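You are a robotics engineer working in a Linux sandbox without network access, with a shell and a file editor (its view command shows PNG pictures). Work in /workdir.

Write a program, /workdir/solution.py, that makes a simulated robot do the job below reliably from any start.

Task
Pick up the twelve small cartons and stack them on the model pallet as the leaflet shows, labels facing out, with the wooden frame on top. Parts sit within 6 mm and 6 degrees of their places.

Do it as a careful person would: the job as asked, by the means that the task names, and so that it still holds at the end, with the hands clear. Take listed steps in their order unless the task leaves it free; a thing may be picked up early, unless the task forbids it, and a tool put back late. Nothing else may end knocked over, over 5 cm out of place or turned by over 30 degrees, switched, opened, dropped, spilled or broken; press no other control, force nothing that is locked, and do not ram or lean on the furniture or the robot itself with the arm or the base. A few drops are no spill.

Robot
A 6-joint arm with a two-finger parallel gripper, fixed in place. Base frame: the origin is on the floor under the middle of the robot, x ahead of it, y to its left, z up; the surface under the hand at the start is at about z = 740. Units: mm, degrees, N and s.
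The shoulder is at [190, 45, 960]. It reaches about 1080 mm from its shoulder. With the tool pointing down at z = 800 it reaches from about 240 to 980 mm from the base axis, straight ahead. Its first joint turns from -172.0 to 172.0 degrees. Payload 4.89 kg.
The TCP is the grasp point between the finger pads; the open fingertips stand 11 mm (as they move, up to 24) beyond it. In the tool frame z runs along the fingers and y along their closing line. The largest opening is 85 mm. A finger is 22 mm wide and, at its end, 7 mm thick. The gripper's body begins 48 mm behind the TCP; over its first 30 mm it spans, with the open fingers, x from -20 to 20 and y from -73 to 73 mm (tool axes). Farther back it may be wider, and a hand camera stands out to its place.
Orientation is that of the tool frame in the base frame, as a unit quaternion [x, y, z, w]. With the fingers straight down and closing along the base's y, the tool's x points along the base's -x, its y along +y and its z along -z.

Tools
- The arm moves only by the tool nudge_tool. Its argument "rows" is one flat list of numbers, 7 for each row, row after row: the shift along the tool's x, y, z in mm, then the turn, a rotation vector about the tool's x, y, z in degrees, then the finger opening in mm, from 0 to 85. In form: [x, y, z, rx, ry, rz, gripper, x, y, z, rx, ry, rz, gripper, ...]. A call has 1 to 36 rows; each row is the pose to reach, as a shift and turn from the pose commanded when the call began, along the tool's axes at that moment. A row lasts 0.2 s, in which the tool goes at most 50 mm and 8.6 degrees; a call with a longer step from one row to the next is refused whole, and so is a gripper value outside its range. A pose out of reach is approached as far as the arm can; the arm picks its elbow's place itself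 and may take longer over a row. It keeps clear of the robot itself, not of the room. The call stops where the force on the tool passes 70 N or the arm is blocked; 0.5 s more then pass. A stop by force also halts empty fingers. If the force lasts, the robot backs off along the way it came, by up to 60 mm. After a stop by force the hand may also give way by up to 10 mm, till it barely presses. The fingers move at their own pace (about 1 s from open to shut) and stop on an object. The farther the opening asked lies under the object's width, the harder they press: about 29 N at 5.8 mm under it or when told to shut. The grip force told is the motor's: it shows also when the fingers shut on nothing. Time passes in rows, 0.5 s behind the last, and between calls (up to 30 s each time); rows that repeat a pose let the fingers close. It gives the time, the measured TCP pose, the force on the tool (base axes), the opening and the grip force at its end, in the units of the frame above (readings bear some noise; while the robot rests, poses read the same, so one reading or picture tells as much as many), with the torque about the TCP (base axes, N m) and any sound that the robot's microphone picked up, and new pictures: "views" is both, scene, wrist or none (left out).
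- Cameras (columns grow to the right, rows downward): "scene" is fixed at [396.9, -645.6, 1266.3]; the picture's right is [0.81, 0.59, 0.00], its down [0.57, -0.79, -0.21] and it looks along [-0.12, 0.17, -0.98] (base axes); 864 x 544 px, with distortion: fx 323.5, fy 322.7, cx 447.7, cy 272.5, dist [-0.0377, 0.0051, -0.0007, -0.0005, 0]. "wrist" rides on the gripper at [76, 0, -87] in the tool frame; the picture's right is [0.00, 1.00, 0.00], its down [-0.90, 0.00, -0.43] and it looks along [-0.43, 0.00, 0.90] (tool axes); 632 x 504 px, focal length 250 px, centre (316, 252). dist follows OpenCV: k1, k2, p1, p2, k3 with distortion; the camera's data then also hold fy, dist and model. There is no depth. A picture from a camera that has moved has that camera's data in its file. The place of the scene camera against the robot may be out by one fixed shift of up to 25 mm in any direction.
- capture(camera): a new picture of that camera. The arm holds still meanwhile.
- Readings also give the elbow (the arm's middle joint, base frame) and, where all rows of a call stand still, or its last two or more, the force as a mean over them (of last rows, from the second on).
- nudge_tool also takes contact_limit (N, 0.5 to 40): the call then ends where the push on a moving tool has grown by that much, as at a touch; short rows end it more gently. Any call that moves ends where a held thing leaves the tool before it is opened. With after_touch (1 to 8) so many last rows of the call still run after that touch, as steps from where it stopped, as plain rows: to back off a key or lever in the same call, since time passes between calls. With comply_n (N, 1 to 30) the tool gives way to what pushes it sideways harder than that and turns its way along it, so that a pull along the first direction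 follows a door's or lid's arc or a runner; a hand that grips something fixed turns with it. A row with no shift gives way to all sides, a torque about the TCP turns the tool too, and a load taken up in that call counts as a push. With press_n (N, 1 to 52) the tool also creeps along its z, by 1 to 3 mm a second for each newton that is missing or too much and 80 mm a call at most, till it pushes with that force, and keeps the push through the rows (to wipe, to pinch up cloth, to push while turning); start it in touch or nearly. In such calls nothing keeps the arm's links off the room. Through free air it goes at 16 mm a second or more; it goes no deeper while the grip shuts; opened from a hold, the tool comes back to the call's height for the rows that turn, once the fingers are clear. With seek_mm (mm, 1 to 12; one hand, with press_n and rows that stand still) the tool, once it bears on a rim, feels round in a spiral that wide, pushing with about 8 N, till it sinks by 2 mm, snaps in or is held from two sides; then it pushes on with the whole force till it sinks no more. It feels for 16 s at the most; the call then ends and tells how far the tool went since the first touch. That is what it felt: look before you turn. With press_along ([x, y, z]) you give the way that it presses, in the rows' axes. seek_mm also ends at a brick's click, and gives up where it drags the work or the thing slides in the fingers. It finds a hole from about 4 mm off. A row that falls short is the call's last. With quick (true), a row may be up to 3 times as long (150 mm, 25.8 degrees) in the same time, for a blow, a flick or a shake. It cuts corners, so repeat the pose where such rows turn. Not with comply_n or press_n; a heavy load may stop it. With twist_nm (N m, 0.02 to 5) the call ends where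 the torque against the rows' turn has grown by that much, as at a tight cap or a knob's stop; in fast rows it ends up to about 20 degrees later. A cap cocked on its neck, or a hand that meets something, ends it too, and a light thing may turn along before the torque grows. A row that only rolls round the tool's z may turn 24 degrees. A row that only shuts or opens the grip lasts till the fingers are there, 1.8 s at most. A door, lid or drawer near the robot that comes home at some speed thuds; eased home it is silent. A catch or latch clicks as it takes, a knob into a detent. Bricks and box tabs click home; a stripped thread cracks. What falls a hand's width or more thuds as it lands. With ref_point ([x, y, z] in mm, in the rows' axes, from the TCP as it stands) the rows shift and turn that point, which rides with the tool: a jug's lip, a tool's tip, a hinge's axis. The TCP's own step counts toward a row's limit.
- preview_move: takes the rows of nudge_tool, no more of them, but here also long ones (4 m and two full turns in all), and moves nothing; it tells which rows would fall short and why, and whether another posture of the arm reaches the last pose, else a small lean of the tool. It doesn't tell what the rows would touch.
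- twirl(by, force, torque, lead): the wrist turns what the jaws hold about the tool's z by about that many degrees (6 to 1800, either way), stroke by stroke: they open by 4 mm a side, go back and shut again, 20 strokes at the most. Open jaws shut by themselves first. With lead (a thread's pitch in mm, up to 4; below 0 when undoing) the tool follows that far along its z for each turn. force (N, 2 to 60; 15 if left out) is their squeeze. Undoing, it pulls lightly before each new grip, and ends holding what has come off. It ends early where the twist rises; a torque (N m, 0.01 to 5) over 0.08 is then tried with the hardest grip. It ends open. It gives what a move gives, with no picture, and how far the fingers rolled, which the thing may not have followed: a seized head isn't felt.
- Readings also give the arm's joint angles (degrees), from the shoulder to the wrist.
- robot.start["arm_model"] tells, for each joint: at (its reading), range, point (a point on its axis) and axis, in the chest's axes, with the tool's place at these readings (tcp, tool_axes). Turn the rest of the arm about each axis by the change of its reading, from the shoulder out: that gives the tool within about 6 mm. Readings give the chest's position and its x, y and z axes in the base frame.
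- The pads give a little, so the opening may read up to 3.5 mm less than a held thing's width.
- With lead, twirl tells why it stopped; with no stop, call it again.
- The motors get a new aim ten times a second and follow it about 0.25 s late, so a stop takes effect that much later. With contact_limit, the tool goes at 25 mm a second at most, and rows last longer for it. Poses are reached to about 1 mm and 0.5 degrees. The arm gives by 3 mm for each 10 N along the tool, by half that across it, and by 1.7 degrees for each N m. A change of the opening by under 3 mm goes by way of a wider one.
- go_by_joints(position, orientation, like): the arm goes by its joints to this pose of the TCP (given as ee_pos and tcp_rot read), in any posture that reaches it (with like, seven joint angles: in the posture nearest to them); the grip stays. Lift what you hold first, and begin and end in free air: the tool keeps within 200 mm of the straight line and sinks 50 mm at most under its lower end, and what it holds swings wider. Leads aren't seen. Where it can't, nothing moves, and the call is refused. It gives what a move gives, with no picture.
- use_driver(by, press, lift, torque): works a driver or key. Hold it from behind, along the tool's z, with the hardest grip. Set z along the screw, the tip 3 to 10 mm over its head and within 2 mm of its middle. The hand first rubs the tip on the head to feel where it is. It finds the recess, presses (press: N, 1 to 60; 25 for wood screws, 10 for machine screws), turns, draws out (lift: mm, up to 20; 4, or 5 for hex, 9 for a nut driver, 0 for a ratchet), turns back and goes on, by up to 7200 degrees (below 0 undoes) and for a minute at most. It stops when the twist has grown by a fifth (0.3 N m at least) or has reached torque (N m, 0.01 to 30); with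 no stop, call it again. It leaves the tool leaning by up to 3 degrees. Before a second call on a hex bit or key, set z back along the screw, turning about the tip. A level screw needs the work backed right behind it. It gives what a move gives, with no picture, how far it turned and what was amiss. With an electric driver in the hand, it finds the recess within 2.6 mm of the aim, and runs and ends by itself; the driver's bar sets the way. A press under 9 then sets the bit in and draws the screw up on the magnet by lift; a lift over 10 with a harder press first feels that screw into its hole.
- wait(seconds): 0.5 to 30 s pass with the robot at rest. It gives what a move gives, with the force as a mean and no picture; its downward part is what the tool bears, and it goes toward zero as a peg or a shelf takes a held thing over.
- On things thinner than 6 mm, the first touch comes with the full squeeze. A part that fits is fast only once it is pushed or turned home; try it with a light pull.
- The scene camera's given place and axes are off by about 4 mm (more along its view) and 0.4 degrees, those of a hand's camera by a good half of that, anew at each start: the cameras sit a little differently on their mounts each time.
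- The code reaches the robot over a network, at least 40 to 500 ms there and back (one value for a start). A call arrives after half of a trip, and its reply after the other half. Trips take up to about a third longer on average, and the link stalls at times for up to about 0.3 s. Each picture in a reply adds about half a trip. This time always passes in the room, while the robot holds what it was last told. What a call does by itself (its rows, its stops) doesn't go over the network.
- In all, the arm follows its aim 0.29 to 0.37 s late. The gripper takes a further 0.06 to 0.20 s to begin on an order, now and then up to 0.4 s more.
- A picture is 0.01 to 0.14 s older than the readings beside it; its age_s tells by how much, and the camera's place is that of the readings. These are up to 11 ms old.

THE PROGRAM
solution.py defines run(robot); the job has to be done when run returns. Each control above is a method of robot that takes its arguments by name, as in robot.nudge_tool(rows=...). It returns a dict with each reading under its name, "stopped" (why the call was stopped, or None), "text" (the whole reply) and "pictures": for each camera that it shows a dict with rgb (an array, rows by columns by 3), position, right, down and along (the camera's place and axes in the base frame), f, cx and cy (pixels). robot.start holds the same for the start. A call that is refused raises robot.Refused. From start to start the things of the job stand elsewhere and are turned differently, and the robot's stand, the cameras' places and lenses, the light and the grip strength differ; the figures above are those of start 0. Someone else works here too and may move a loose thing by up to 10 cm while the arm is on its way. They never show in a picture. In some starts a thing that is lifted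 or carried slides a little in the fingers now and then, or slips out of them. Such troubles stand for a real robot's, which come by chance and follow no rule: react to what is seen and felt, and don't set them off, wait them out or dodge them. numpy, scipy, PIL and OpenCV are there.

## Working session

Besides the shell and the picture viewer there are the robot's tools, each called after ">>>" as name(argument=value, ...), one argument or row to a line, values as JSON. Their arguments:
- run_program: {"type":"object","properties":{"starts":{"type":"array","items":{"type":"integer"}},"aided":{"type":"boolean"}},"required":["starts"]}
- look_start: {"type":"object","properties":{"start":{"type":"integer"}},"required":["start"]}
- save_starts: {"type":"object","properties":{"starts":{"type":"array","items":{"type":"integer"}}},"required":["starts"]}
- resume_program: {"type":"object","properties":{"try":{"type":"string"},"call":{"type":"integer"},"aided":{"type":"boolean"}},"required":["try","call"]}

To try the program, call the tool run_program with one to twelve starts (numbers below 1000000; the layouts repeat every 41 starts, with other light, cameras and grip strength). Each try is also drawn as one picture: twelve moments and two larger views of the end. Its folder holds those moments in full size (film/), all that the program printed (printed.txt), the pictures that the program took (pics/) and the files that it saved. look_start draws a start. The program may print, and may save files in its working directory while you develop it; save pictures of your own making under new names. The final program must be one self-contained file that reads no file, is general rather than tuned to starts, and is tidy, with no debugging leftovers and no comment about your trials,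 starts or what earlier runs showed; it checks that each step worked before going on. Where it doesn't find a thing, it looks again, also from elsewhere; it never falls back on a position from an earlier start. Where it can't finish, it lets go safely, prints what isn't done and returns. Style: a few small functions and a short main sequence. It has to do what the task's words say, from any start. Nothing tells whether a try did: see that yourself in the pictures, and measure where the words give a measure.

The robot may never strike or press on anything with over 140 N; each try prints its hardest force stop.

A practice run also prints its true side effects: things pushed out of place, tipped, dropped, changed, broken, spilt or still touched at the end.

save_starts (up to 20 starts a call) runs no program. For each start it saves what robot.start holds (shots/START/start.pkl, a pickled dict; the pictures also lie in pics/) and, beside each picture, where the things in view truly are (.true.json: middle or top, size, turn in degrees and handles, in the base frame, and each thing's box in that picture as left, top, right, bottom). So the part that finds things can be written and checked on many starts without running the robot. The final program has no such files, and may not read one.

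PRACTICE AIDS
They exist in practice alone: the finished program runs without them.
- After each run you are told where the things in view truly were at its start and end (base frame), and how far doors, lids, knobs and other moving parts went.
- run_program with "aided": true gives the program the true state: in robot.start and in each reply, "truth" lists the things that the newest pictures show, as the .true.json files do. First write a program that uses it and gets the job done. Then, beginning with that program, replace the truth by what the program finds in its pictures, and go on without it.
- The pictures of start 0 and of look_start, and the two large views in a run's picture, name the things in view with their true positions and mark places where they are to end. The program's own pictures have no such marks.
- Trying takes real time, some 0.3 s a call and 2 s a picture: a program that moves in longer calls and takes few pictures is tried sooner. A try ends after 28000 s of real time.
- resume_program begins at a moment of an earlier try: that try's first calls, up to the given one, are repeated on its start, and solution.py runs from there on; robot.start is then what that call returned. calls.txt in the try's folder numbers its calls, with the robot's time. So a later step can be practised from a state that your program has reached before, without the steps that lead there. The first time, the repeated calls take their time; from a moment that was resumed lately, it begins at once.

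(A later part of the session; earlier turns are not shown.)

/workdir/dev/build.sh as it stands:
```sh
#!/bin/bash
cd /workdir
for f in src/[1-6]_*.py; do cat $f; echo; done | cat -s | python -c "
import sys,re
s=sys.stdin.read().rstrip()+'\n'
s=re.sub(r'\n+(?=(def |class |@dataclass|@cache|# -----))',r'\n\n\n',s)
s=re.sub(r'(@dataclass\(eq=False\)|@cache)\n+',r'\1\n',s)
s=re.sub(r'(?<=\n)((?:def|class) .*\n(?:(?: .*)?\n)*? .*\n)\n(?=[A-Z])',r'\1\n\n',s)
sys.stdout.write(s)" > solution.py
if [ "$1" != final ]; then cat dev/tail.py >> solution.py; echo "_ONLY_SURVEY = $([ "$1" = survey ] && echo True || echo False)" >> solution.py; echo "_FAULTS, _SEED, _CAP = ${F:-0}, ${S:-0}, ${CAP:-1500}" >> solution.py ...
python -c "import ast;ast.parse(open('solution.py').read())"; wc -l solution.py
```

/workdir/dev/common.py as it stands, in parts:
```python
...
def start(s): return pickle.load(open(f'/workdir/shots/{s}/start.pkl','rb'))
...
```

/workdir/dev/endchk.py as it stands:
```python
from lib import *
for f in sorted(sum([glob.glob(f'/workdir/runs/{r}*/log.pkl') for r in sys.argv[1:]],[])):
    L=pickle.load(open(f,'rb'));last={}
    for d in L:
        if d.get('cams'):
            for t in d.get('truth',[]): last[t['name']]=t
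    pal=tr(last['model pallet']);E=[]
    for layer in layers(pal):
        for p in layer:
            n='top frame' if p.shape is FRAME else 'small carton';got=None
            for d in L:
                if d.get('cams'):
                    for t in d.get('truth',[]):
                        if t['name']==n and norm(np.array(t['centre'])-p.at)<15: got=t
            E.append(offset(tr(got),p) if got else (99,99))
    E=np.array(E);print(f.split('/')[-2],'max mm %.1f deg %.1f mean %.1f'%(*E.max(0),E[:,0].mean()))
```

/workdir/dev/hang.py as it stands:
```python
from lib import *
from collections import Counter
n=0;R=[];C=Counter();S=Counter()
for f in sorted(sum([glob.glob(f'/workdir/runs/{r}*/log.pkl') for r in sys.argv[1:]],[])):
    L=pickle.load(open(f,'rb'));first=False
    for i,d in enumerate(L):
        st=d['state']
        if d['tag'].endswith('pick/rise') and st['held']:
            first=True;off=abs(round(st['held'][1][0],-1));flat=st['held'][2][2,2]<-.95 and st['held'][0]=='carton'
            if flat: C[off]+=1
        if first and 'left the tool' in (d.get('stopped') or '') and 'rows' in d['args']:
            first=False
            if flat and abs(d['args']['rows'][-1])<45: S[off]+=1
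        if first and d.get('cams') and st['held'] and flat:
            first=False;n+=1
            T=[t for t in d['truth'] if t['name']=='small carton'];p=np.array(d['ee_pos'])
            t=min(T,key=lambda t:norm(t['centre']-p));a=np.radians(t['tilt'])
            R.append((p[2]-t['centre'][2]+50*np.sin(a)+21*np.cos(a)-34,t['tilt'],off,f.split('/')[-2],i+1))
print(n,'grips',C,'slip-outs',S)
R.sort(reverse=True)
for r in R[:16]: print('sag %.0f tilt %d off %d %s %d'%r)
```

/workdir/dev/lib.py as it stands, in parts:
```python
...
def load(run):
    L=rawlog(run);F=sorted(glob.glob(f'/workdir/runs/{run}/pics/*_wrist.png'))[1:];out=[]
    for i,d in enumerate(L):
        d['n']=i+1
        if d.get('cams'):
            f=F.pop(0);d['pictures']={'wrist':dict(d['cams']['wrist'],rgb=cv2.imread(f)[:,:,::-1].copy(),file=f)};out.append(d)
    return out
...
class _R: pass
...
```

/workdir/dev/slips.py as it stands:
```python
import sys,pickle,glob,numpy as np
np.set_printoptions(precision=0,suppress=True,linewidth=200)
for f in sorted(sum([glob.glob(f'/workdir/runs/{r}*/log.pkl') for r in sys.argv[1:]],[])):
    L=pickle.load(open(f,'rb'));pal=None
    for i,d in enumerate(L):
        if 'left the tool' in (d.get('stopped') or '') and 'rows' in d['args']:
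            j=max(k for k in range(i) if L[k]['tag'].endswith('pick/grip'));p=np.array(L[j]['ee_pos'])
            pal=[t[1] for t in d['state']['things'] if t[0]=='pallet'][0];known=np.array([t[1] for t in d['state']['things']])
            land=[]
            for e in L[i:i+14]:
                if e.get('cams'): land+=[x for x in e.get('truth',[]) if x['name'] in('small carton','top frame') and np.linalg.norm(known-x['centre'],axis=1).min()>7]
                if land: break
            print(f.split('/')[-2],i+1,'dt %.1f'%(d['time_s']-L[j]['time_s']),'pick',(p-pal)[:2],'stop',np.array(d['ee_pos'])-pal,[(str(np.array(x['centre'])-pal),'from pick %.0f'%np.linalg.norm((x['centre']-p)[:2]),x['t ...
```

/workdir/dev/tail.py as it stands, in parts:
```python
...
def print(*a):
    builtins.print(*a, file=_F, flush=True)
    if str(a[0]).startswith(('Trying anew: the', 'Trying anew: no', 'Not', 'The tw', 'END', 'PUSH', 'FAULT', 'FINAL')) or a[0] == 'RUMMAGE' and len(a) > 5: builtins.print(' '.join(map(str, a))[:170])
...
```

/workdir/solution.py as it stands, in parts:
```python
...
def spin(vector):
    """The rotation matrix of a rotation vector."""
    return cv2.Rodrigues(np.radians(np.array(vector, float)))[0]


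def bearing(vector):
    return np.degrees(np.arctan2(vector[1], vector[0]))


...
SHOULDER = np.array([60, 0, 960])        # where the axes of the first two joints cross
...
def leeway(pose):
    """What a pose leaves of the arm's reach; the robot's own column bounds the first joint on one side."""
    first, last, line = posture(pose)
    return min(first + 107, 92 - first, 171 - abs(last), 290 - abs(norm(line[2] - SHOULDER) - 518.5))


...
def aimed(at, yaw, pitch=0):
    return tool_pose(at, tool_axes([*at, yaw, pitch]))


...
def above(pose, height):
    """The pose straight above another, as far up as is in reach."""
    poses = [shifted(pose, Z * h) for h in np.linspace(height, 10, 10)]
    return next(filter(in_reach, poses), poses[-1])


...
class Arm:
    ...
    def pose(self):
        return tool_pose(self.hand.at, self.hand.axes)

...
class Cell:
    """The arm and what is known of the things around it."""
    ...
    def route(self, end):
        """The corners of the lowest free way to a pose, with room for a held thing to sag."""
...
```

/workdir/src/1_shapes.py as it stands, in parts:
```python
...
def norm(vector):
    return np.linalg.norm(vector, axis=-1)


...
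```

>>> run_program(
  starts=[38,107,108,109,110,111,112,113,114,115,116,117],
  aided=true,
)

```text
start 38: the program ran to its end; ended at 473 s after 202 calls; force stops 0; side effects: none; picture: runs/019_start38/film.png
truly, at the start (base frame, mm): small carton middle [351.0, -453.0, 761.0], turned 168.0 degrees; small carton middle [466.0, -319.0, 761.0], turned 30.0 degrees; small carton middle [619.0, -611.0, 761.0], turned 19.0 degrees; small carton middle [321.0, -679.0, 761.0], turned -44.0 degrees; small carton middle [176.0, -579.0, 761.0], turned -91.0 degrees; small carton middle [247.0, -777.0, 761.0], turned -70.0 degrees; small carton middle [473.0, -573.0, 761.0], turned -48.0 degrees; small carton middle [362.0, -852.0, 761.0], turned -165.0 degrees; small carton middle [599.0, -162.0, 761.0], turned -146.0 degrees; small carton middle [633.0, -246.0, 761.0], turned -136.0 degrees; small carton middle [742.0, -251.0, 761.0], turned -138.0 degrees; small carton middle [874.0, -292.0, 761.0], turned -66.0 degrees; top frame middle [794.0, -54.0, 748.0], turned 166.0 degrees
truly, at the end (base frame, mm): small carton middle [625.0, -445.0, 830.0], turned 45.0 degrees; small carton middle [513.0, -445.0, 788.0], turned -45.0 degrees; small carton middle [623.0, -411.0, 788.0], turned 135.0 degrees; small carton middle [514.0, -445.0, 872.0], turned -44.0 degrees; small carton middle [552.0, -373.0, 872.0], turned -135.0 degrees; small carton middle [587.0, -483.0, 872.0], turned 44.0 degrees; small carton middle [552.0, -372.0, 788.0], turned -135.0 degrees; small carton middle [624.0, -409.0, 872.0], turned 135.0 degrees; small carton middle [515.0, -411.0, 830.0], turned -135.0 degrees; small carton middle [587.0, -482.0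, 788.0], turned 45.0 degrees; small carton middle [586.0, -373.0, 830.0], turned 135.0 degrees; small carton middle [551.0, -482.0, 830.0], turned -45.0 degrees; top frame middle [570.0, -427.0, 901.0], turned 135.0 degrees; model pallet middle [569.0, -428.0, 755.0], turned -135.0 degrees; leaflet middle [853.0, -613.0, 873.0], turned -138.0 degrees
The twelve cartons and the frame are stacked.
END 202 472.9 real 851 cpu 54

start 107: the program ran to its end; ended at 454 s after 201 calls; force stops 0; side effects: none; picture: runs/019_start107/film.png
truly, at the start (base frame, mm): small carton middle [339.0, -427.0, 761.0], turned 1.0 degrees; small carton middle [333.0, -695.0, 761.0], turned -134.0 degrees; small carton middle [440.0, -600.0, 761.0], turned 52.0 degrees; small carton middle [522.0, -670.0, 761.0], turned -61.0 degrees; small carton middle [237.0, -517.0, 761.0], turned -135.0 degrees; small carton middle [289.0, -579.0, 761.0], turned 64.0 degrees; small carton middle [494.0, -829.0, 761.0], turned -140.0 degrees; small carton middle [418.0, -781.0, 761.0], turned -136.0 degrees; small carton middle [550.0, -200.0, 761.0], turned 49.0 degrees; small carton middle [702.0, -290.0, 761.0], turned -167.0 degrees; small carton middle [449.0, -359.0, 761.0], turned 60.0 degrees; small carton middle [789.0, -369.0, 761.0], turned -4.0 degrees; top frame middle [834.0, -160.0, 748.0], turned 80.0 degrees; model pallet middle [569.0, -428.0, 755.0], turned -135.0 degrees
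truly, at the end (base frame, mm): small carton middle [515.0, -409.0, 830.0], turned -135.0 degrees; small carton middle [552.0, -373.0, 872.0], turned -135.0 degrees; small carton middle [623.0, -408.0, 788.0], turned 135.0 degrees; small carton middle [550.0, -482.0, 830.0], turned -45.0 degrees; small carton middle [513.0, -444.0, 872.0], turned -45.0 degrees; small carton middle [587.0, -372.0, 830.0], turned 135.0 degrees; small carton middle [586.0, -483.0, 872.0], turned 45.0 degrees; small carton middle [623.0, -409.0, 872.0], turned 135.0 degrees; small carton middle [551.0, -374.0, 788.0], turned -135.0 degrees; small carton middle [513.0, -446.0, 788.0], turned -45.0 degrees; small carton middle [586.0, -483.0, 788.0], turned 45.0 degrees; top frame middle [569.0, -427.0, 901.0], turned 45.0 degrees; model pallet middle [569.0, -428.0, 755.0], turned -135.0 degrees; leaflet middle [784.0, -659.0, 873.0], turned -137.0 degrees
PUSH 166 375.8 carton [ 497.8 -836.5  807.1  117.7  -20. ] 85 [-18.1  46.6   0. ] err [ 0.7 -0.1 -1.5] 0.6 tilt 0/0
The twelve cartons and the frame are stacked.
END 201 453.6 real 827 cpu 36

start 108: the program ran to its end; ended at 454 s after 196 calls; force stops 0; side effects: none; picture: runs/019_start108/film.png
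truly, at the start (base frame, mm): small carton middle [369.0, -344.0, 761.0], turned 114.0 degrees; small carton middle [244.0, -495.0, 761.0], turned -161.0 degrees; small carton middle [295.0, -596.0, 761.0], turned 29.0 degrees; small carton middle [480.0, -690.0, 761.0], turned -141.0 degrees; small carton middle [59.0, -681.0, 761.0], turned 138.0 degrees; small carton middle [260.0, -707.0, 761.0], turned 128.0 degrees; small carton middle [369.0, -815.0, 761.0], turned -106.0 degrees; small carton middle [199.0, -807.0, 761.0], turned -97.0 degrees; small carton middle [543.0, -177.0, 761.0], turned 155.0 degrees; small carton middle [436.0, -237.0, 761.0], turned -130.0 degrees; small carton middle [596.0, -309.0, 761.0], turned -59.0 degrees; small carton middle [707.0, -372.0, 761.0], turned -156.0 degrees; top frame middle [771.0, -107.0, 748.0], turned -42.0 degrees; model pallet middle [463.0, -463.0, 755.0], turned -135.0 degrees
truly, at the end (base frame, mm): small carton middle [408.0, -481.0, 788.0], turned -45.0 degrees; small carton middle [480.0, -518.0, 788.0], turned 45.0 degrees; small carton middle [517.0, -446.0, 788.0], turned 135.0 degrees; small carton middle [518.0, -482.0, 830.0], turned 44.0 degrees; small carton middle [481.0, -519.0, 872.0], turned 45.0 degrees; small carton middle [407.0, -481.0, 872.0], turned -45.0 degrees; small carton middle [446.0, -408.0, 872.0], turned -135.0 degrees; small carton middle [519.0, -446.0, 872.0], turned 135.0 degrees; small carton middle [446.0, -518.0, 830.0], turned -44.0 degrees; small carton middle [479.0, -408.0, 830.0], turned 135.0 degrees; small carton middle [446.0, -408.0, 788.0], turned -135.0 degrees; small carton middle [406.0, -446.0, 830.0], turned -135.0 degrees; top frame middle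 [464.0, -463.0, 901.0], turned -45.0 degrees; model pallet middle [463.0, -463.0, 755.0], turned -135.0 degrees; leaflet middle [691.0, -718.0, 873.0], turned -132.0 degrees
The twelve cartons and the frame are stacked.
END 196 454.2 real 825 cpu 34

start 109: the program ran to its end; ended at 549 s after 251 calls; force stops 0; side effects: none; picture: runs/019_start109/film.png
truly, at the start (base frame, mm): small carton middle [255.0, -433.0, 761.0], turned -139.0 degrees; small carton middle [257.0, -562.0, 761.0], turned -156.0 degrees; small carton middle [420.0, -691.0, 761.0], turned 137.0 degrees; small carton middle [303.0, -731.0, 761.0], turned 118.0 degrees; small carton middle [31.0, -602.0, 761.0], turned 37.0 degrees; small carton middle [140.0, -652.0, 761.0], turned -168.0 degrees; small carton middle [450.0, -874.0, 761.0], turned -12.0 degrees; small carton middle [217.0, -818.0, 761.0], turned -111.0 degrees; small carton middle [450.0, -256.0, 761.0], turned -5.0 degrees; small carton middle [578.0, -547.0, 761.0], turned 61.0 degrees; small carton middle [510.0, -149.0, 761.0], turned -133.0 degrees; small carton middle [771.0, -352.0, 761.0], turned 131.0 degrees; top frame middle [800.0, -144.0, 748.0], turned -103.0 degrees
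truly, at the end (base frame, mm): small carton middle [518.0, -447.0, 788.0], turned 135.0 degrees; small carton middle [482.0, -518.0, 788.0], turned 45.0 degrees; small carton middle [518.0, -481.0, 830.0], turned 45.0 degrees; small carton middle [480.0, -408.0, 830.0], turned 135.0 degrees; small carton middle [481.0, -520.0, 872.0], turned 45.0 degrees; small carton middle [410.0, -482.0, 872.0], turned -46.0 degrees; small carton middle [447.0, -408.0, 872.0], turned -135.0 degrees; small carton middle [518.0, -445.0, 872.0], turned 135.0 degrees; small carton middle [445.0, -407.0, 788.0], turned -135.0 degrees; small carton middle [408.0, -480.0, 788.0], turned -45.0 degrees; small carton middle [409.0, -445.0, 830.0], turned -135.0 degrees; small carton middle [445.0, -517.0, 830.0], turned -45.0 degrees; top frame middle [462.0, -464.0, 901.0], turned -135.0 degrees; model pallet middle [463.0, -463.0, 755.0], turned -135.0 degrees; leaflet middle [701.0, -689.0, 873.0], turned -136.0 degrees
The twelve cartons and the frame are stacked.
END 251 549.0 real 949 cpu 56

start 110: the program ran to its end; ended at 536 s after 204 calls; force stops 0; side effects: none; picture: runs/019_start110/film.png
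truly, at the start (base frame, mm): small carton middle [317.0, -456.0, 761.0], turned -32.0 degrees; small carton middle [274.0, -588.0, 761.0], turned -41.0 degrees; small carton middle [356.0, -694.0, 761.0], turned 42.0 degrees; small carton middle [412.0, -821.0, 761.0], turned 68.0 degrees; small carton middle [71.0, -814.0, 761.0], turned -71.0 degrees; small carton middle [214.0, -688.0, 761.0], turned 45.0 degrees; small carton middle [103.0, -661.0, 761.0], turned -76.0 degrees; small carton middle [363.0, -980.0, 761.0], turned -112.0 degrees; small carton middle [671.0, -273.0, 761.0], turned 34.0 degrees; small carton middle [606.0, -455.0, 761.0], turned -46.0 degrees; small carton middle [569.0, -680.0, 761.0], turned 27.0 degrees; small carton middle [567.0, -215.0, 761.0], turned 80.0 degrees; top frame middle [785.0, -419.0, 748.0], turned -42.0 degrees; model pallet middle [463.0, -534.0, 755.0], turned -135.0 degrees
truly, at the end (base frame, mm): small carton middle [447.0, -480.0, 788.0], turned -135.0 degrees; small carton middle [518.0, -553.0, 830.0], turned 45.0 degrees; small carton middle [480.0, -590.0, 788.0], turned 45.0 degrees; small carton middle [480.0, -480.0, 830.0], turned 135.0 degrees; small carton middle [519.0, -518.0, 872.0], turned 136.0 degrees; small carton middle [407.0, -516.0, 830.0], turned -135.0 degrees; small carton middle [446.0, -479.0, 872.0], turned -135.0 degrees; small carton middle [482.0, -588.0, 872.0], turned 45.0 degrees; small carton middle [445.0, -588.0, 830.0], turned -45.0 degrees; small carton middle [408.0, -551.0, 788.0], turned -45.0 degrees; small carton middle [518.0, -517.0, 788.0], turned 134.0 degrees; small carton middle [410.0, -553.0, 872.0], turned -45.0 degrees; top frame middle [463.0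, -535.0, 901.0], turned -45.0 degrees; model pallet middle [463.0, -534.0, 755.0], turned -135.0 degrees; leaflet middle [734.0, -755.0, 873.0], turned -135.0 degrees
PUSH 169 434.5 carton [ 361.8 -979.9  805.1  107.1  -40. ] 85 [-27.8 127.    0. ] err [-0.3 -0.9 -2.5] 0.5 tilt 0/0
The twelve cartons and the frame are stacked.
END 204 535.6 real 931 cpu 57

start 111: the program ran to its end; ended at 485 s after 194 calls; force stops 0; side effects: none; picture: runs/019_start111/film.png
truly, at the start (base frame, mm): small carton middle [393.0, -425.0, 761.0], turned 90.0 degrees; small carton middle [297.0, -615.0, 761.0], turned -101.0 degrees; small carton middle [379.0, -664.0, 761.0], turned 47.0 degrees; small carton middle [662.0, -614.0, 761.0], turned 12.0 degrees; small carton middle [185.0, -680.0, 761.0], turned 123.0 degrees; small carton middle [129.0, -785.0, 761.0], turned 169.0 degrees; small carton middle [407.0, -787.0, 761.0], turned 18.0 degrees; small carton middle [259.0, -876.0, 761.0], turned -24.0 degrees; small carton middle [516.0, -292.0, 761.0], turned 88.0 degrees; small carton middle [634.0, -348.0, 761.0], turned -138.0 degrees; small carton middle [718.0, -393.0, 761.0], turned -145.0 degrees; small carton middle [824.0, -489.0, 761.0], turned -107.0 degrees; top frame middle [779.0, -178.0, 748.0], turned 31.0 degrees; model pallet middle [534.0, -534.0, 755.0], turned -135.0 degrees
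truly, at the end (base frame, mm): small carton middle [516.0, -479.0, 788.0], turned -135.0 degrees; small carton middle [480.0, -515.0, 830.0], turned -134.0 degrees; small carton middle [588.0, -515.0, 788.0], turned 135.0 degrees; small carton middle [479.0, -552.0, 788.0], turned -45.0 degrees; small carton middle [515.0, -481.0, 872.0], turned -135.0 degrees; small carton middle [552.0, -587.0, 872.0], turned 45.0 degrees; small carton middle [517.0, -590.0, 830.0], turned -45.0 degrees; small carton middle [589.0, -516.0, 872.0], turned 135.0 degrees; small carton middle [552.0, -480.0, 830.0], turned 135.0 degrees; small carton middle [552.0, -587.0, 788.0], turned 45.0 degrees; small carton middle [589.0, -551.0, 830.0], turned 45.0 degrees; small carton middle [478.0, -550.0, 872.0], turned -45.0 degrees; top frame middle [534.0, -534.0, 901.0], turned 45.0 degrees; model pallet middle [534.0, -534.0, 755.0], turned -135.0 degrees; leaflet middle [720.0, -802.0, 873.0], turned -139.0 degrees
The twelve cartons and the frame are stacked.
END 194 485.1 real 841 cpu 37

start 112: the program ran to its end; ended at 604 s after 225 calls; force stops 0; side effects: none; picture: runs/019_start112/film.png
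truly, at the start (base frame, mm): small carton middle [236.0, -455.0, 761.0], turned -41.0 degrees; small carton middle [258.0, -587.0, 761.0], turned -146.0 degrees; small carton middle [318.0, -647.0, 761.0], turned 43.0 degrees; small carton middle [387.0, -713.0, 761.0], turned -39.0 degrees; small carton middle [149.0, -565.0, 761.0], turned 48.0 degrees; small carton middle [82.0, -672.0, 761.0], turned -13.0 degrees; small carton middle [165.0, -772.0, 761.0], turned -173.0 degrees; small carton middle [312.0, -854.0, 761.0], turned 87.0 degrees; small carton middle [546.0, -308.0, 761.0], turned -17.0 degrees; small carton middle [350.0, -330.0, 761.0], turned 68.0 degrees; small carton middle [591.0, -204.0, 761.0], turned -49.0 degrees; small carton middle [809.0, -460.0, 761.0], turned 102.0 degrees; top frame middle [761.0, -87.0, 748.0], turned -91.0 degrees
truly, at the end (base frame, mm): small carton middle [517.0, -446.0, 788.0], turned 135.0 degrees; small carton middle [481.0, -518.0, 788.0], turned 45.0 degrees; small carton middle [518.0, -480.0, 830.0], turned 45.0 degrees; small carton middle [480.0, -407.0, 830.0], turned 135.0 degrees; small carton middle [444.0, -518.0, 830.0], turned -45.0 degrees; small carton middle [481.0, -519.0, 872.0], turned 45.0 degrees; small carton middle [517.0, -445.0, 872.0], turned 135.0 degrees; small carton middle [445.0, -409.0, 872.0], turned -135.0 degrees; small carton middle [446.0, -408.0, 788.0], turned -135.0 degrees; small carton middle [408.0, -480.0, 788.0], turned -45.0 degrees; small carton middle [408.0, -446.0, 830.0], turned -135.0 degrees; small carton middle [408.0, -481.0, 872.0], turned -45.0 degrees; top frame middle [464.0, -463.0, 901.0], turned -45.0 degrees; model pallet middle [463.0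, -463.0, 755.0], turned -135.0 degrees; leaflet middle [643.0, -702.0, 873.0], turned -137.0 degrees
The twelve cartons and the frame are stacked.
END 225 603.7 real 962 cpu 49

start 113: the program ran to its end; ended at 507 s after 215 calls; force stops 0; side effects: none; picture: runs/019_start113/film.png
truly, at the start (base frame, mm): small carton middle [206.0, -628.0, 761.0], turned 53.0 degrees; small carton middle [245.0, -711.0, 761.0], turned -126.0 degrees; small carton middle [298.0, -540.0, 761.0], turned -122.0 degrees; small carton middle [396.0, -931.0, 761.0], turned 159.0 degrees; small carton middle [50.0, -816.0, 761.0], turned -34.0 degrees; small carton middle [212.0, -900.0, 761.0], turned 139.0 degrees; small carton middle [345.0, -730.0, 761.0], turned 36.0 degrees; small carton middle [291.0, -987.0, 761.0], turned 33.0 degrees; small carton middle [377.0, -428.0, 761.0], turned -173.0 degrees; small carton middle [547.0, -432.0, 761.0], turned 22.0 degrees; small carton middle [488.0, -331.0, 761.0], turned -168.0 degrees; small carton middle [697.0, -520.0, 761.0], turned 164.0 degrees; top frame middle [726.0, -217.0, 748.0], turned -126.0 degrees; model pallet middle [463.0, -605.0, 755.0], turned -135.0 degrees
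truly, at the end (base frame, mm): small carton middle [407.0, -587.0, 830.0], turned -136.0 degrees; small carton middle [517.0, -622.0, 830.0], turned 45.0 degrees; small carton middle [447.0, -548.0, 788.0], turned -135.0 degrees; small carton middle [518.0, -588.0, 872.0], turned 135.0 degrees; small carton middle [445.0, -550.0, 872.0], turned -135.0 degrees; small carton middle [409.0, -621.0, 872.0], turned -45.0 degrees; small carton middle [408.0, -622.0, 788.0], turned -46.0 degrees; small carton middle [481.0, -660.0, 872.0], turned 45.0 degrees; small carton middle [481.0, -660.0, 788.0], turned 45.0 degrees; small carton middle [518.0, -587.0, 788.0], turned 135.0 degrees; small carton middle [447.0, -660.0, 830.0], turned -45.0 degrees; small carton middle [481.0, -549.0, 830.0], turned 135.0 degrees; top frame middle [462.0, -604.0, 901.0], turned -135.0 degrees; model pallet middle [463.0, -605.0, 755.0], turned -135.0 degrees; leaflet middle [775.0, -771.0, 873.0], turned -143.0 degrees
PUSH 159 368.8 carton [ 396.2 -935.2  806.2  109.8  -30. ] 85 [-11.7  48.6   0. ] err [-0.4 -0.8 -2.3] -0.8 tilt 0/0
PUSH 181 425.8 carton [ 291.6 -991.3  806.2  103.2  -30. ] 85 [-28.4 126.9   0. ] err [-0.1 -1.  -2.3] -0.1 tilt 0/0
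The twelve cartons and the frame are stacked.
END 215 507.3 real 898 cpu 48

start 114: the program ran to its end; ended at 696 s after 270 calls; force stops 0; side effects: none; picture: runs/019_start114/film.png
truly, at the start (base frame, mm): small carton middle [308.0, -518.0, 761.0], turned 73.0 degrees; small carton middle [343.0, -622.0, 761.0], turned -122.0 degrees; small carton middle [567.0, -701.0, 761.0], turned 161.0 degrees; small carton middle [781.0, -528.0, 761.0], turned -137.0 degrees; small carton middle [166.0, -645.0, 761.0], turned 57.0 degrees; small carton middle [434.0, -924.0, 761.0], turned 49.0 degrees; small carton middle [369.0, -737.0, 761.0], turned -105.0 degrees; small carton middle [556.0, -841.0, 761.0], turned 159.0 degrees; small carton middle [438.0, -393.0, 761.0], turned -127.0 degrees; small carton middle [828.0, -408.0, 761.0], turned -31.0 degrees; small carton middle [723.0, -335.0, 761.0], turned -111.0 degrees; small carton middle [951.0, -364.0, 761.0], turned -1.0 degrees; top frame middle [872.0, -161.0, 748.0], turned 60.0 degrees; model pallet middle [569.0, -499.0, 755.0], turned -135.0 degrees
truly, at the end (base frame, mm): small carton middle [515.0, -481.0, 830.0], turned -135.0 degrees; small carton middle [552.0, -443.0, 788.0], turned -135.0 degrees; small carton middle [624.0, -480.0, 872.0], turned 135.0 degrees; small carton middle [588.0, -552.0, 872.0], turned 45.0 degrees; small carton middle [514.0, -517.0, 872.0], turned -45.0 degrees; small carton middle [515.0, -516.0, 788.0], turned -44.0 degrees; small carton middle [550.0, -553.0, 830.0], turned -45.0 degrees; small carton middle [551.0, -443.0, 872.0], turned -135.0 degrees; top frame middle [568.0, -499.0, 901.0], turned 45.0 degrees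; model pallet middle [569.0, -499.0, 755.0], turned -135.0 degrees; leaflet middle [842.0, -724.0, 873.0], turned -137.0 degrees
Trying anew: the fingers did not close on the carton
PUSH 236 611.7 carton [ 435.2 -926.1  806.9  112.1  -30. ] 85 [-26.4  86.    0. ] err [ 0.4  1.2 -1.5] 0.4 tilt 0/0
The twelve cartons and the frame are stacked.
END 270 695.8 real 1079 cpu 53

start 115: the program ran to its end; ended at 553 s after 205 calls; force stops 0; side effects: none; picture: runs/019_start115/film.png
truly, at the start (base frame, mm): small carton middle [263.0, -642.0, 761.0], turned 82.0 degrees; small carton middle [343.0, -723.0, 761.0], turned -119.0 degrees; small carton middle [359.0, -541.0, 761.0], turned -99.0 degrees; small carton middle [417.0, -820.0, 761.0], turned 115.0 degrees; small carton middle [141.0, -760.0, 761.0], turned 75.0 degrees; small carton middle [172.0, -894.0, 761.0], turned 47.0 degrees; small carton middle [307.0, -899.0, 761.0], turned -131.0 degrees; small carton middle [445.0, -961.0, 761.0], turned 55.0 degrees; small carton middle [624.0, -283.0, 761.0], turned -162.0 degrees; small carton middle [524.0, -371.0, 761.0], turned -151.0 degrees; small carton middle [685.0, -424.0, 761.0], turned -15.0 degrees; small carton middle [763.0, -562.0, 761.0], turned -26.0 degrees; top frame middle [826.0, -303.0, 748.0], turned -117.0 degrees
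truly, at the end (base frame, mm): small carton middle [478.0, -587.0, 830.0], turned -135.0 degrees; small carton middle [515.0, -550.0, 788.0], turned -135.0 degrees; small carton middle [478.0, -623.0, 788.0], turned -45.0 degrees; small carton middle [553.0, -548.0, 830.0], turned 134.0 degrees; small carton middle [517.0, -550.0, 872.0], turned -135.0 degrees; small carton middle [590.0, -586.0, 872.0], turned 135.0 degrees; small carton middle [479.0, -621.0, 872.0], turned -45.0 degrees; small carton middle [552.0, -660.0, 872.0], turned 45.0 degrees; small carton middle [517.0, -660.0, 830.0], turned -45.0 degrees; small carton middle [552.0, -660.0, 788.0], turned 45.0 degrees; small carton middle [590.0, -621.0, 830.0], turned 46.0 degrees; small carton middle [589.0, -588.0, 788.0], turned 135.0 degrees; top frame middle [533.0, -606.0, 901.0], turned -135.0 degrees; model pallet middle [534.0, -605.0, 755.0], turned -135.0 degrees; leaflet middle [835.0, -797.0, 873.0], turned -136.0 degrees
PUSH 171 463.9 carton [ 445.2 -959.8  805.7  111.9  -40. ] 85 [-50.9 119.6   0. ] err [ 0.5  0.1 -2. ] 0.1 tilt 0/0
The twelve cartons and the frame are stacked.
END 205 553.2 real 915 cpu 54

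start 116: the program ran to its end; ended at 645 s after 269 calls; force stops 0; side effects: none; picture: runs/019_start116/film.png
truly, at the start (base frame, mm): small carton middle [293.0, -532.0, 761.0], turned -117.0 degrees; small carton middle [363.0, -605.0, 761.0], turned 64.0 degrees; small carton middle [399.0, -713.0, 761.0], turned 32.0 degrees; small carton middle [512.0, -762.0, 761.0], turned 3.0 degrees; small carton middle [224.0, -675.0, 761.0], turned 161.0 degrees; small carton middle [123.0, -795.0, 761.0], turned 115.0 degrees; small carton middle [300.0, -825.0, 761.0], turned 20.0 degrees; small carton middle [352.0, -923.0, 761.0], turned 55.0 degrees; small carton middle [679.0, -346.0, 761.0], turned -47.0 degrees; small carton middle [423.0, -418.0, 761.0], turned 38.0 degrees; small carton middle [697.0, -570.0, 761.0], turned 52.0 degrees; small carton middle [800.0, -422.0, 761.0], turned -118.0 degrees; top frame middle [757.0, -151.0, 748.0], turned -40.0 degrees
truly, at the end (base frame, mm): small carton middle [480.0, -515.0, 830.0], turned -135.0 degrees; small carton middle [587.0, -515.0, 788.0], turned 135.0 degrees; small carton middle [551.0, -589.0, 788.0], turned 45.0 degrees; small carton middle [588.0, -552.0, 830.0], turned 45.0 degrees; small carton middle [479.0, -552.0, 872.0], turned -45.0 degrees; small carton middle [588.0, -516.0, 872.0], turned 135.0 degrees; small carton middle [517.0, -478.0, 872.0], turned -135.0 degrees; small carton middle [551.0, -589.0, 872.0], turned 45.0 degrees; small carton middle [550.0, -479.0, 830.0], turned 135.0 degrees; small carton middle [479.0, -551.0, 788.0], turned -45.0 degrees; small carton middle [516.0, -479.0, 788.0], turned -135.0 degrees; small carton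 middle [516.0, -589.0, 830.0], turned -44.0 degrees; top frame middle [534.0, -533.0, 901.0], turned -45.0 degrees; model pallet middle [534.0, -534.0, 755.0], turned -135.0 degrees; leaflet middle [750.0, -784.0, 873.0], turned -133.0 degrees
PUSH 219 530.8 carton [ 353.4 -931.8  805.8  107.5  -20. ] 85 [-7.6 49.4  0. ] err [-0.1 -0.9 -2.7] 0.0 tilt 0/0
The twelve cartons and the frame are stacked.
END 269 644.6 real 1007 cpu 53

start 117: the program ran to its end; ended at 516 s after 203 calls; force stops 0; side effects: none; picture: runs/019_start117/film.png
truly, at the start (base frame, mm): small carton middle [408.0, -425.0, 761.0], turned -147.0 degrees; small carton middle [513.0, -761.0, 761.0], turned -45.0 degrees; small carton middle [330.0, -620.0, 761.0], turned 36.0 degrees; small carton middle [621.0, -675.0, 761.0], turned -150.0 degrees; small carton middle [279.0, -550.0, 761.0], turned -142.0 degrees; small carton middle [164.0, -692.0, 761.0], turned 40.0 degrees; small carton middle [279.0, -777.0, 761.0], turned 27.0 degrees; small carton middle [395.0, -898.0, 761.0], turned -68.0 degrees; small carton middle [544.0, -292.0, 761.0], turned -101.0 degrees; small carton middle [631.0, -371.0, 761.0], turned -131.0 degrees; small carton middle [723.0, -211.0, 761.0], turned -111.0 degrees; small carton middle [737.0, -469.0, 761.0], turned 73.0 degrees; top frame middle [870.0, -309.0, 748.0], turned -152.0 degrees
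truly, at the end (base frame, mm): small carton middle [480.0, -551.0, 788.0], turned -45.0 degrees; small carton middle [553.0, -480.0, 830.0], turned 135.0 degrees; small carton middle [589.0, -551.0, 830.0], turned 45.0 degrees; small carton middle [517.0, -587.0, 830.0], turned -45.0 degrees; small carton middle [589.0, -516.0, 872.0], turned 135.0 degrees; small carton middle [478.0, -552.0, 872.0], turned -45.0 degrees; small carton middle [550.0, -589.0, 872.0], turned 45.0 degrees; small carton middle [478.0, -515.0, 830.0], turned -134.0 degrees; small carton middle [588.0, -517.0, 788.0], turned 135.0 degrees; small carton middle [515.0, -479.0, 872.0], turned -135.0 degrees; small carton middle [552.0, -588.0, 788.0], turned 45.0 degrees; top frame middle [534.0, -535.0, 901.0], turned -135.0 degrees; model pallet middle [534.0, -534.0, 755.0], turned -135.0 degrees
PUSH 169 435.2 carton [ 397.8 -905.6  806.3  110.5  -20. ] 85 [-16.   47.4   0. ] err [ 0.1 -0.  -2.2] 0.3 tilt 0/0
The twelve cartons and the frame are stacked.
END 203 515.8 real 883 cpu 62
```

```bash
cd /workdir; python dev/slips.py 019; cd dev; python endchk.py 019; python hang.py 019 | head -5; cd ..; grep -h "put .* False\|DOUBT\|LOST" runs/019*/debug.txt | sed 's/  */ /g' | cut -c1-150 | head -30; python - <<'E'
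import pickle,glob,numpy as np
for f in sorted(glob.glob('/workdir/runs/01[789]*/log.pkl')):
    L=pickle.load(open(f,'rb'))
    F=[(np.linalg.norm(d['force']),i+1,d['tag']) for i,d in enumerate(L)]
    m=max(F)
    if m[0]>12: print(f.split('/')[-2],m)
E
```

```text
019_start109 112 dt 3.9 pick [ 48. 312.] stop [ -7. 157. 184.] [('[ 17. 282.  -4.]', 'from pick 43', 0)]
019_start109 210 dt 4.4 pick [399. 306.] stop [207. 115. 198.] [('[263. 253. -17.]', 'from pick 146', 0)]
019_start109 227 dt 4.6 pick [325. 234.] stop [142.  56. 223.] [('[197. 190. -17.]', 'from pick 135', 0)]
019_start112 107 dt 4.8 pick [130. 259.] stop [ 71. 183. 188.] [('[127. 259.  -4.]', 'from pick 3', 0), ('[347.   3.  -4.]', 'from pick 335', 0)]
019_start112 175 dt 3.0 pick [-299. -307.] stop [-298. -306.  109.] [('[-297. -309.   -4.]', 'from pick 2', 0)]
019_start114 98 dt 2.3 pick [-261.  -19.] stop [-260.  -19.  109.] [('[-260.  -17.   -4.]', 'from pick 2', 0)]
019_start114 128 dt 2.4 pick [243. 101.] stop [246. 101. 149.] [('[259.  92.  -4.]', 'from pick 19', 0)]
019_start114 198 dt 4.9 pick [298. 101.] stop [210.  89. 211.] [('[286.  98.  -4.]', 'from pick 13', 0)]
019_start116 119 dt 2.8 pick [278. 131.] stop [277. 130. 145.] [('[268. 112.  -3.]', 'from pick 22', 0)]
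019_start116 150 dt 4.2 pick [-308. -141.] stop [-253. -115.  129.] [('[-305. -138.   -3.]', 'from pick 4', 0)]
019_start116 181 dt 5.4 pick [-235. -293.] stop [-209. -256.  224.] [('[-233. -294.   -3.]', 'from pick 2', 0)]
019_start116 232 dt 2.6 pick [-173. -317.] stop [-173. -318.  106.] [('[-188. -343.   -3.]', 'from pick 30', 0)]
019_start107 max mm 2.5 deg 0.0 mean 1.3
019_start108 max mm 2.2 deg 1.0 mean 1.1
019_start109 max mm 2.3 deg 1.0 mean 1.2
019_start110 max mm 2.3 deg 1.0 mean 1.3
019_start111 max mm 2.3 deg 1.0 mean 1.2
019_start112 max mm 1.3 deg 0.0 mean 0.9
019_start113 max mm 2.7 deg 1.0 mean 1.1
019_start114 max mm 2.3 deg 1.0 mean 1.2
019_start115 max mm 2.5 deg 1.0 mean 1.2
019_start116 max mm 2.3 deg 1.0 mean 1.0
019_start117 max mm 2.0 deg 1.0 mean 1.2
019_start38 max mm 1.4 deg 1.0 mean 1.0
144 grips Counter({np.float64(0.0): 102, np.float64(20.0): 45, np.float64(30.0): 5, np.float64(10.0): 2}) slip-outs Counter({np.float64(0.0): 6, np.float64(20.0): 2, np.float64(10.0): 1, np.float64(30.0): 1})
sag 21 tilt 2 off 0 019_start110 160
sag 20 tilt 3 off 0 019_start110 93
sag 12 tilt 1 off 0 019_start38 105
sag 6 tilt 1 off 0 019_start38 44
 put 121 False
 look 25 LOST carton[ 576.7 -544. 758.7] NEW carton[ 628.3 -499.6 758.7] err [ 0.3 0.4 -2.3] -0.4 tilt 0/0 
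 put 160 False
 look 126 LOST carton[ 221.6 -888.1 758.7] NEW carton[ 212.1 -900.8 758.7] err [ 0.1 -0.8 -2.3] -0.5 tilt 0/0 
 look 142 LOST carton[ 58.9 -809.9 758.7] NEW carton[ 49.1 -816.7 758.7] err [-0.9 -0.7 -2.3] 0.3 tilt 0/0 
 put 58 False
 look 35 LOST carton[ 623.1 -676.7 758.8] NEW carton[ 684. -607. 758.8] err [-0. -0. -2.2] -0.6 tilt 0/0 
 put 60 False
 look 97 LOST ?[ 740.9 -250.4 758.9] NEW carton[ 692.4 -195.1 758.9] err [-1.6 -0.1 -2.1] -0.2 tilt 0/0 
018_start38 (np.float64(22.774108105478028), 71, 'put/put/visit')
```

```bash
cd /workdir; grep -B2 -A3 "put .* False" runs/019*/debug.txt | sed 's/runs.019_//; s/debug.txt//; s/  */ /g' | cut -c1-170
```

```text
start108/-PICK 112 255.7 carton [ 561. -184.7 772.3 154.9 0. ] 68 [20. 0. 13.] err [-0.1 0.8 -1.7] -0.1 tilt 0/0
start108/- held 119 [-1.4 -0.5 1.8] 1.4 err [-1.1 1.2 -3.8] -0.7 tilt 0/1 
start108/: put 121 False
start108/- held 123 [-0.2 0.3 0.2] 0.0 err [-0.9 1.4 -3.1] -0.7 tilt 1/0 
start108/- put 128 True seen off [ 1. -0.5 0. ] 0.8 grain 0.8 place err [-0.4 0.5 -1.7] -1.0 tilt 0/0
start108/-PICK 130 298.9 carton [ 260.5 -707.1 772.3 -51.5 0. ] 68 [ 0. 0. 13.] err [ 0.5 -0.1 -1.7] 0.5 tilt 0/0
--
start110/-PICK 154 390.4 carton [ 70.7 -815.1 771.5 108.6 0. ] 68 [ 0. 0. 13.] err [-0.3 -1.1 -2.5] -0.4 tilt 0/0
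start110/- held 160 [-1.4 0.9 24.4] 4.1 err [-1.8 0.3 -4.6] -0.3 tilt 2/4 
start110/: put 160 False
start110/- held 162 [ 0.1 -0.1 -0.1] 0.4 err [-1.4 0.2 -4.1] -0.3 tilt 2/1 
start110/- put 167 True seen off [ 0.7 -1.4 0. ] 0.5 grain 0.9 place err [-1.6 1.1 -2.5] -1.1 tilt 0/0
start110/-PUSH 169 434.5 carton [ 361.8 -979.9 805.1 107.1 -40. ] 85 [-27.8 127. 0. ] err [-0.3 -0.9 -2.5] 0.5 tilt 0/0
--
start114/-PICK 49 133.2 carton [ 780.8 -527.3 772.5 222.8 0. ] 68 [ 0. 0. 13.] err [-0.2 0.7 -1.5] -0.2 tilt 0/0
start114/- held 55 [0.2 1.3 0.8] 0.9 err [ 0.9 1. -2.7] 0.1 tilt 0/1 
start114/: put 58 False
start114/- held 60 [-0.3 -0.1 7.1] 0.9 err [ 1.4 0.2 -2.3] 0.1 tilt 0/1 
start114/- put 65 True seen off [-1.3 -0.6 0. ] 0.3 grain 0.9 place err [ 1.6 1.1 -1.5] 0.1 tilt 0/0
start114/-PICK 67 176.6 carton [ 715.9 -353. 772.5 69. 0. ] 68 [20. 0. 13.] err [ 0.1 0.7 -1.5] -0.0 tilt 0/0
--
start38/-PICK 51 132.3 carton [ 618.8 -610.2 771.9 18.6 0. ] 68 [ 0. 0. 13.] err [-0.2 0.8 -2.1] -0.4 tilt 0/0
start38/- held 57 [ 0.9 -0.4 0.6] 0.9 err [-0.1 -0.2 -2.3] 0.3 tilt 0/1 
start38/: put 60 False
start38/- held 62 [-0. -0.2 6. ] 0.1 err [-0.3 0. -2.8] -0.2 tilt 0/0 
start38/- put 67 True seen off [-0.7 -0.5 0. ] 0.2 grain 0.9 place err [ 0.2 1.3 -2.1] 0.0 tilt 0/0
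start38/-PICK 69 172.0 carton [ 617.7 -259.6 771.9 223.9 0. ] 68 [-20. -0. 13.] err [-0.9 0.3 -2.1] -0.1 tilt 0/0
```

```bash
cd /workdir; cp -r src dev/src_v4; dev/build.sh final; grep -n "truth\|pickle\|open(\|debug\|trial\b" solution.py; grep -n "#" solution.py; sed -n '/^class Cell/,/^def survey/p' solution.py | sed -n '1,30p;130,185p'; tail -75 solution.py
```

```text
1101 solution.py
353:            trial = thing.moved(axes @ x[:3], axes @ x[3:])
354:            return np.concatenate([misfit(view, trial, edges, found) for view, edges, found in seen])
420:            trial = pallet.moved(x[:3], x[3:6])
421:            return np.concatenate([misfit(view.adjust(mount + x[6:]), trial, own, found) for view, own, found in seen])
21:WARM, YELLOW, BRIGHT = range(3)          # the channels in which edges are sought
24:# ---------------------------------------------------------------- shapes and places
152:    grain: float = np.inf                # the size of a pixel in the picture that showed it there
153:    doubted: bool = False                # whether a later picture failed to show it there
205:# ---------------------------------------------------------------- seeing
209:FLAT, FREE = np.array([1, 1, 0, 0, 0, 1]), np.ones(6)       # which of three shifts and three turns a fit may use
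428:# ---------------------------------------------------------------- moving
430:SHOULDER = np.array([60, 0, 960])        # where the axes of the first two joints cross
547:# ---------------------------------------------------------------- knowing the table
550:CLEAR, SURE, DOUBTFUL = 0.78, 0.62, 0.4  # matches that admit a new thing, confirm a pose and rule it out
566:        self.held = None                 # the thing in the hand, in the tool's frame
568:        self.homes = []                  # places on the table where cartons have stood
569:        self.failures = []               # tool poses at which a grip or a push went wrong
570:        self.clues = []                  # where to look first for what is missing
793:# ---------------------------------------------------------------- planning
795:HOVER, CARRY = 75, 60                    # how high over a place the empty hand stays, and a thing that has sagged
949:# ---------------------------------------------------------------- working
class Cell:
    """The arm and what is known of the things around it."""

    def __init__(self, robot):
        self.arm = Arm(robot)
        self.things = []
        self.held = None                 # the thing in the hand, in the tool's frame
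        self.table, self.mount = TABLE_GUESS, np.zeros(6)
        self.homes = []                  # places on the table where cartons have stood
        self.failures = []               # tool poses at which a grip or a push went wrong
        self.clues = []                  # where to look first for what is missing

    def all(self, shape):
        return [thing for thing in self.things if thing.shape is shape]

    def others(self, thing):
        return [other for other in self.things if other is not thing]

    def around(self, thing):
        """The other things, less the doubted ones whose place this one takes."""
        return [other for other in self.others(thing) if not other.doubted or gap(thing.skin, [other]) > -10]

    def certain(self):
        """The things that are not in doubt; what carries another is taken to be there."""
        return [thing for thing in self.things if not thing.doubted or self.buried(thing)]

    def supposing(self, thing, moved):
        cell = copy(self)
        cell.things = self.others(thing) + [moved]
        return cell
        """The least room around the arm, the hand and what it holds; none where the pose is out of reach."""
        if not in_reach(pose):
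            return -np.inf
        hand, things = hand_at(pose, opening), self.others(besides)
        points = np.vstack([hand.skin, held.riding_on(hand).skin]) if held else hand.skin
        links = np.vstack([np.linspace(a, b, 12) for a, b in pairwise(posture(pose)[2])])
        return min(gap(points, things), points[:, 2].min() - self.table + 3, gap(links, things) - 60)

    def sag(self):
        """How far the held thing may sink in the fingers; off its middle, it may also swing down."""
        return 80 if self.held.doubted or abs(self.held.at[0]) > 8 else 40

    def route(self, end):
        """The corners of the lowest free way to a pose, with room for a held thing to sag."""
        start, opening = self.arm.pose, max(self.arm.opening, self.arm.reading["opening"])
        ends = list(filter(in_reach, (start, end)))
        margins = {held: min([15] + [self.clearance(pose, opening, held) - 2 for pose in ends])
                   for held in ([self.held, self.held.moved(self.sag() * Z)] if self.held else [None])}
        for bend, rise, share in product((0, 0.2), range(0, 300, 20), (0, 0.3)):
            corners = [start + share * (end - start), end - share * (end - start)]
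            for corner in corners:
                corner[:2] += bend * (SHOULDER - corner[:3])[:2]
                corner[2] = max(corner[2], min(start[2], end[2]) + rise)
            path = steps([start, *corners, end], 25)
            path = dropwhile(lambda pose: leeway(start) - 3 < leeway(pose) <= 0, path)
            if all(self.clearance(pose, opening, held) > margin for pose in path for held, margin in margins.items()):
                return [*corners, end]
        raise Setback("no way is free")

    def visit(self, pose):
        """Go to a pose and look; while a thing's place is unknown, feel the way there."""
        guard = {"contact_limit": 8} if self.missing() else {}
        if self.arm.move(*self.route(pose), **guard):
            raise Setback("the hand met something on its way")
        self.look()

    def glance(self, poses):
        """A view from the first of these high poses that the open hand can get to, if any."""
        self.arm.opening = 85
        for pose in poses:
            with suppress(Setback):
                if self.clearance(pose, 85) > 20:
                    self.arm.move(*self.route(pose))
                    return self.look()
        return None


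def survey(cell):
        if cell.held and arm.grip(0) > 10:
            arm.move(np.array([*arm.pose[:2], cell.table + 20, *arm.pose[3:]]), step=5, contact_limit=3)
    cell.held = None
    with suppress(Setback):
        arm.grip(arm.reading["opening"] + 12)
        arm.rise(HOVER)


def do(cell, plan):
    """Carry out one grip or push; after a setback the hand ends empty and clear."""
    try:
        job = approach(cell, plan)
        if isinstance(job, Grip):
            pick(cell, job)
            put_down(cell)
        elif job:
            push(cell, job)
        else:
            cell.failures.append(plan.pose)
    except Setback as setback:
        print(f"Trying anew: {setback}")
        if not cell.held:
            cell.failures.append(plan.pose)
        let_go(cell)
        cell.clues += list(np.linspace(plan.thing.at, cell.arm.hand.at, 4))


def take_stock(cell):
    """Follow up the clues. A doubted part of the load counts as there unless it has turned up elsewhere."""
    if cell.clues and cell.missing():
        search(cell)
    certain, missing, loose = cell.certain(), cell.missing(), pending(cell)[1]
    cell.things = [replace(thing, doubted=False) for thing in cell.things
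                   if thing in certain or (thing.shape in missing and thing not in loose)]
    cell.clues = []


def stack(cell):
    """Work until the load is whole. Where no way on shows, look for all loose things afresh."""
    fresh_looks = 2
    for _ in range(60):
        take_stock(cell)
        places, loose = pending(cell)
        if not places:
            return
        job = choose(cell)
        if job:
            do(cell, job)
        elif fresh_looks:
            fresh_looks -= 1
            cell.things = [thing for thing in cell.things if thing not in loose]
            cell.clues, cell.failures = cell.homes + [thing.at for thing in loose], []
        else:
            raise Setback("nothing that is left can be found and taken")
    raise Setback("too many tries")


def undone(cell):
    """What of the load is not in its place, in words."""
    places = [place for pallet in cell.all(PALLET) for layer in layers(pallet) for place in layer]
    done = [place.shape for place in places if any(sits(thing, place) for thing in cell.things)]
    return f"{WANTED[CARTON] - done.count(CARTON)} of the cartons" + ("" if FRAME in done else " and the frame")


def run(robot):
    cell = Cell(robot)
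    try:
        survey(cell)
        measure_pallet(cell)
        stack(cell)
        cell.arm.rise(100)
        print("The twelve cartons and the frame are stacked.")
    except Setback as setback:
        let_go(cell)
        print(f"Not stacked: {undone(cell)}, because {setback}.")
```

```bash
cd /workdir; sed -i 's/trial = thing.moved(axes @ x\[:3\], axes @ x\[3:\])/moved = thing.moved(axes @ x[:3], axes @ x[3:])/; s/misfit(view, trial, edges, found)/misfit(view, moved, edges, found)/; s/trial = pallet.moved/moved = pallet.moved/; s/x\[6:\]), trial, own/x[6:]), moved, own/' src/2_vision.py; dev/build.sh final; grep -c trial solution.py; cd dev; python - <<'E'
from lib import *
out=[]
for s in range(40):
    r=_R() if '_R' in globals() else type('R',(),{})();r.start=start(s);c=Cell(r)
    p=above(c.arm.pose,max(c.table+350-c.arm.pose[2],10));l0=leeway(c.arm.pose)
    c.arm.reading=dict(r.start,ee_pos=p[:3])
    middle=bearing(p[:3]-SHOULDER);radius,angle=min(product((620,790,440),range(-88,89,22)),key=lambda s:abs(s[1]-middle)+20*(s[0]!=620))
    at=SHOULDER+spin(Z*angle)@[radius,0,c.table+350-SHOULDER[2]]
    try: c.route(aimed(at,angle+180));ok=True
    except Setback: ok=False
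    if l0<5 or not ok: print(s,round(l0),round(leeway(p)),ok)
E
cd ..; mkdir -p /tmp/x && cp solution.py /tmp/x/ && cd /tmp/x && python -c "import solution; print(solution.run)"
```

```text
1101 solution.py
0
4 -3 -3 True
8 -6 -6 True
29 2 2 True
31 -5 -5 True
33 1 1 True
<function run at 0x7f3caaac7b00>
```

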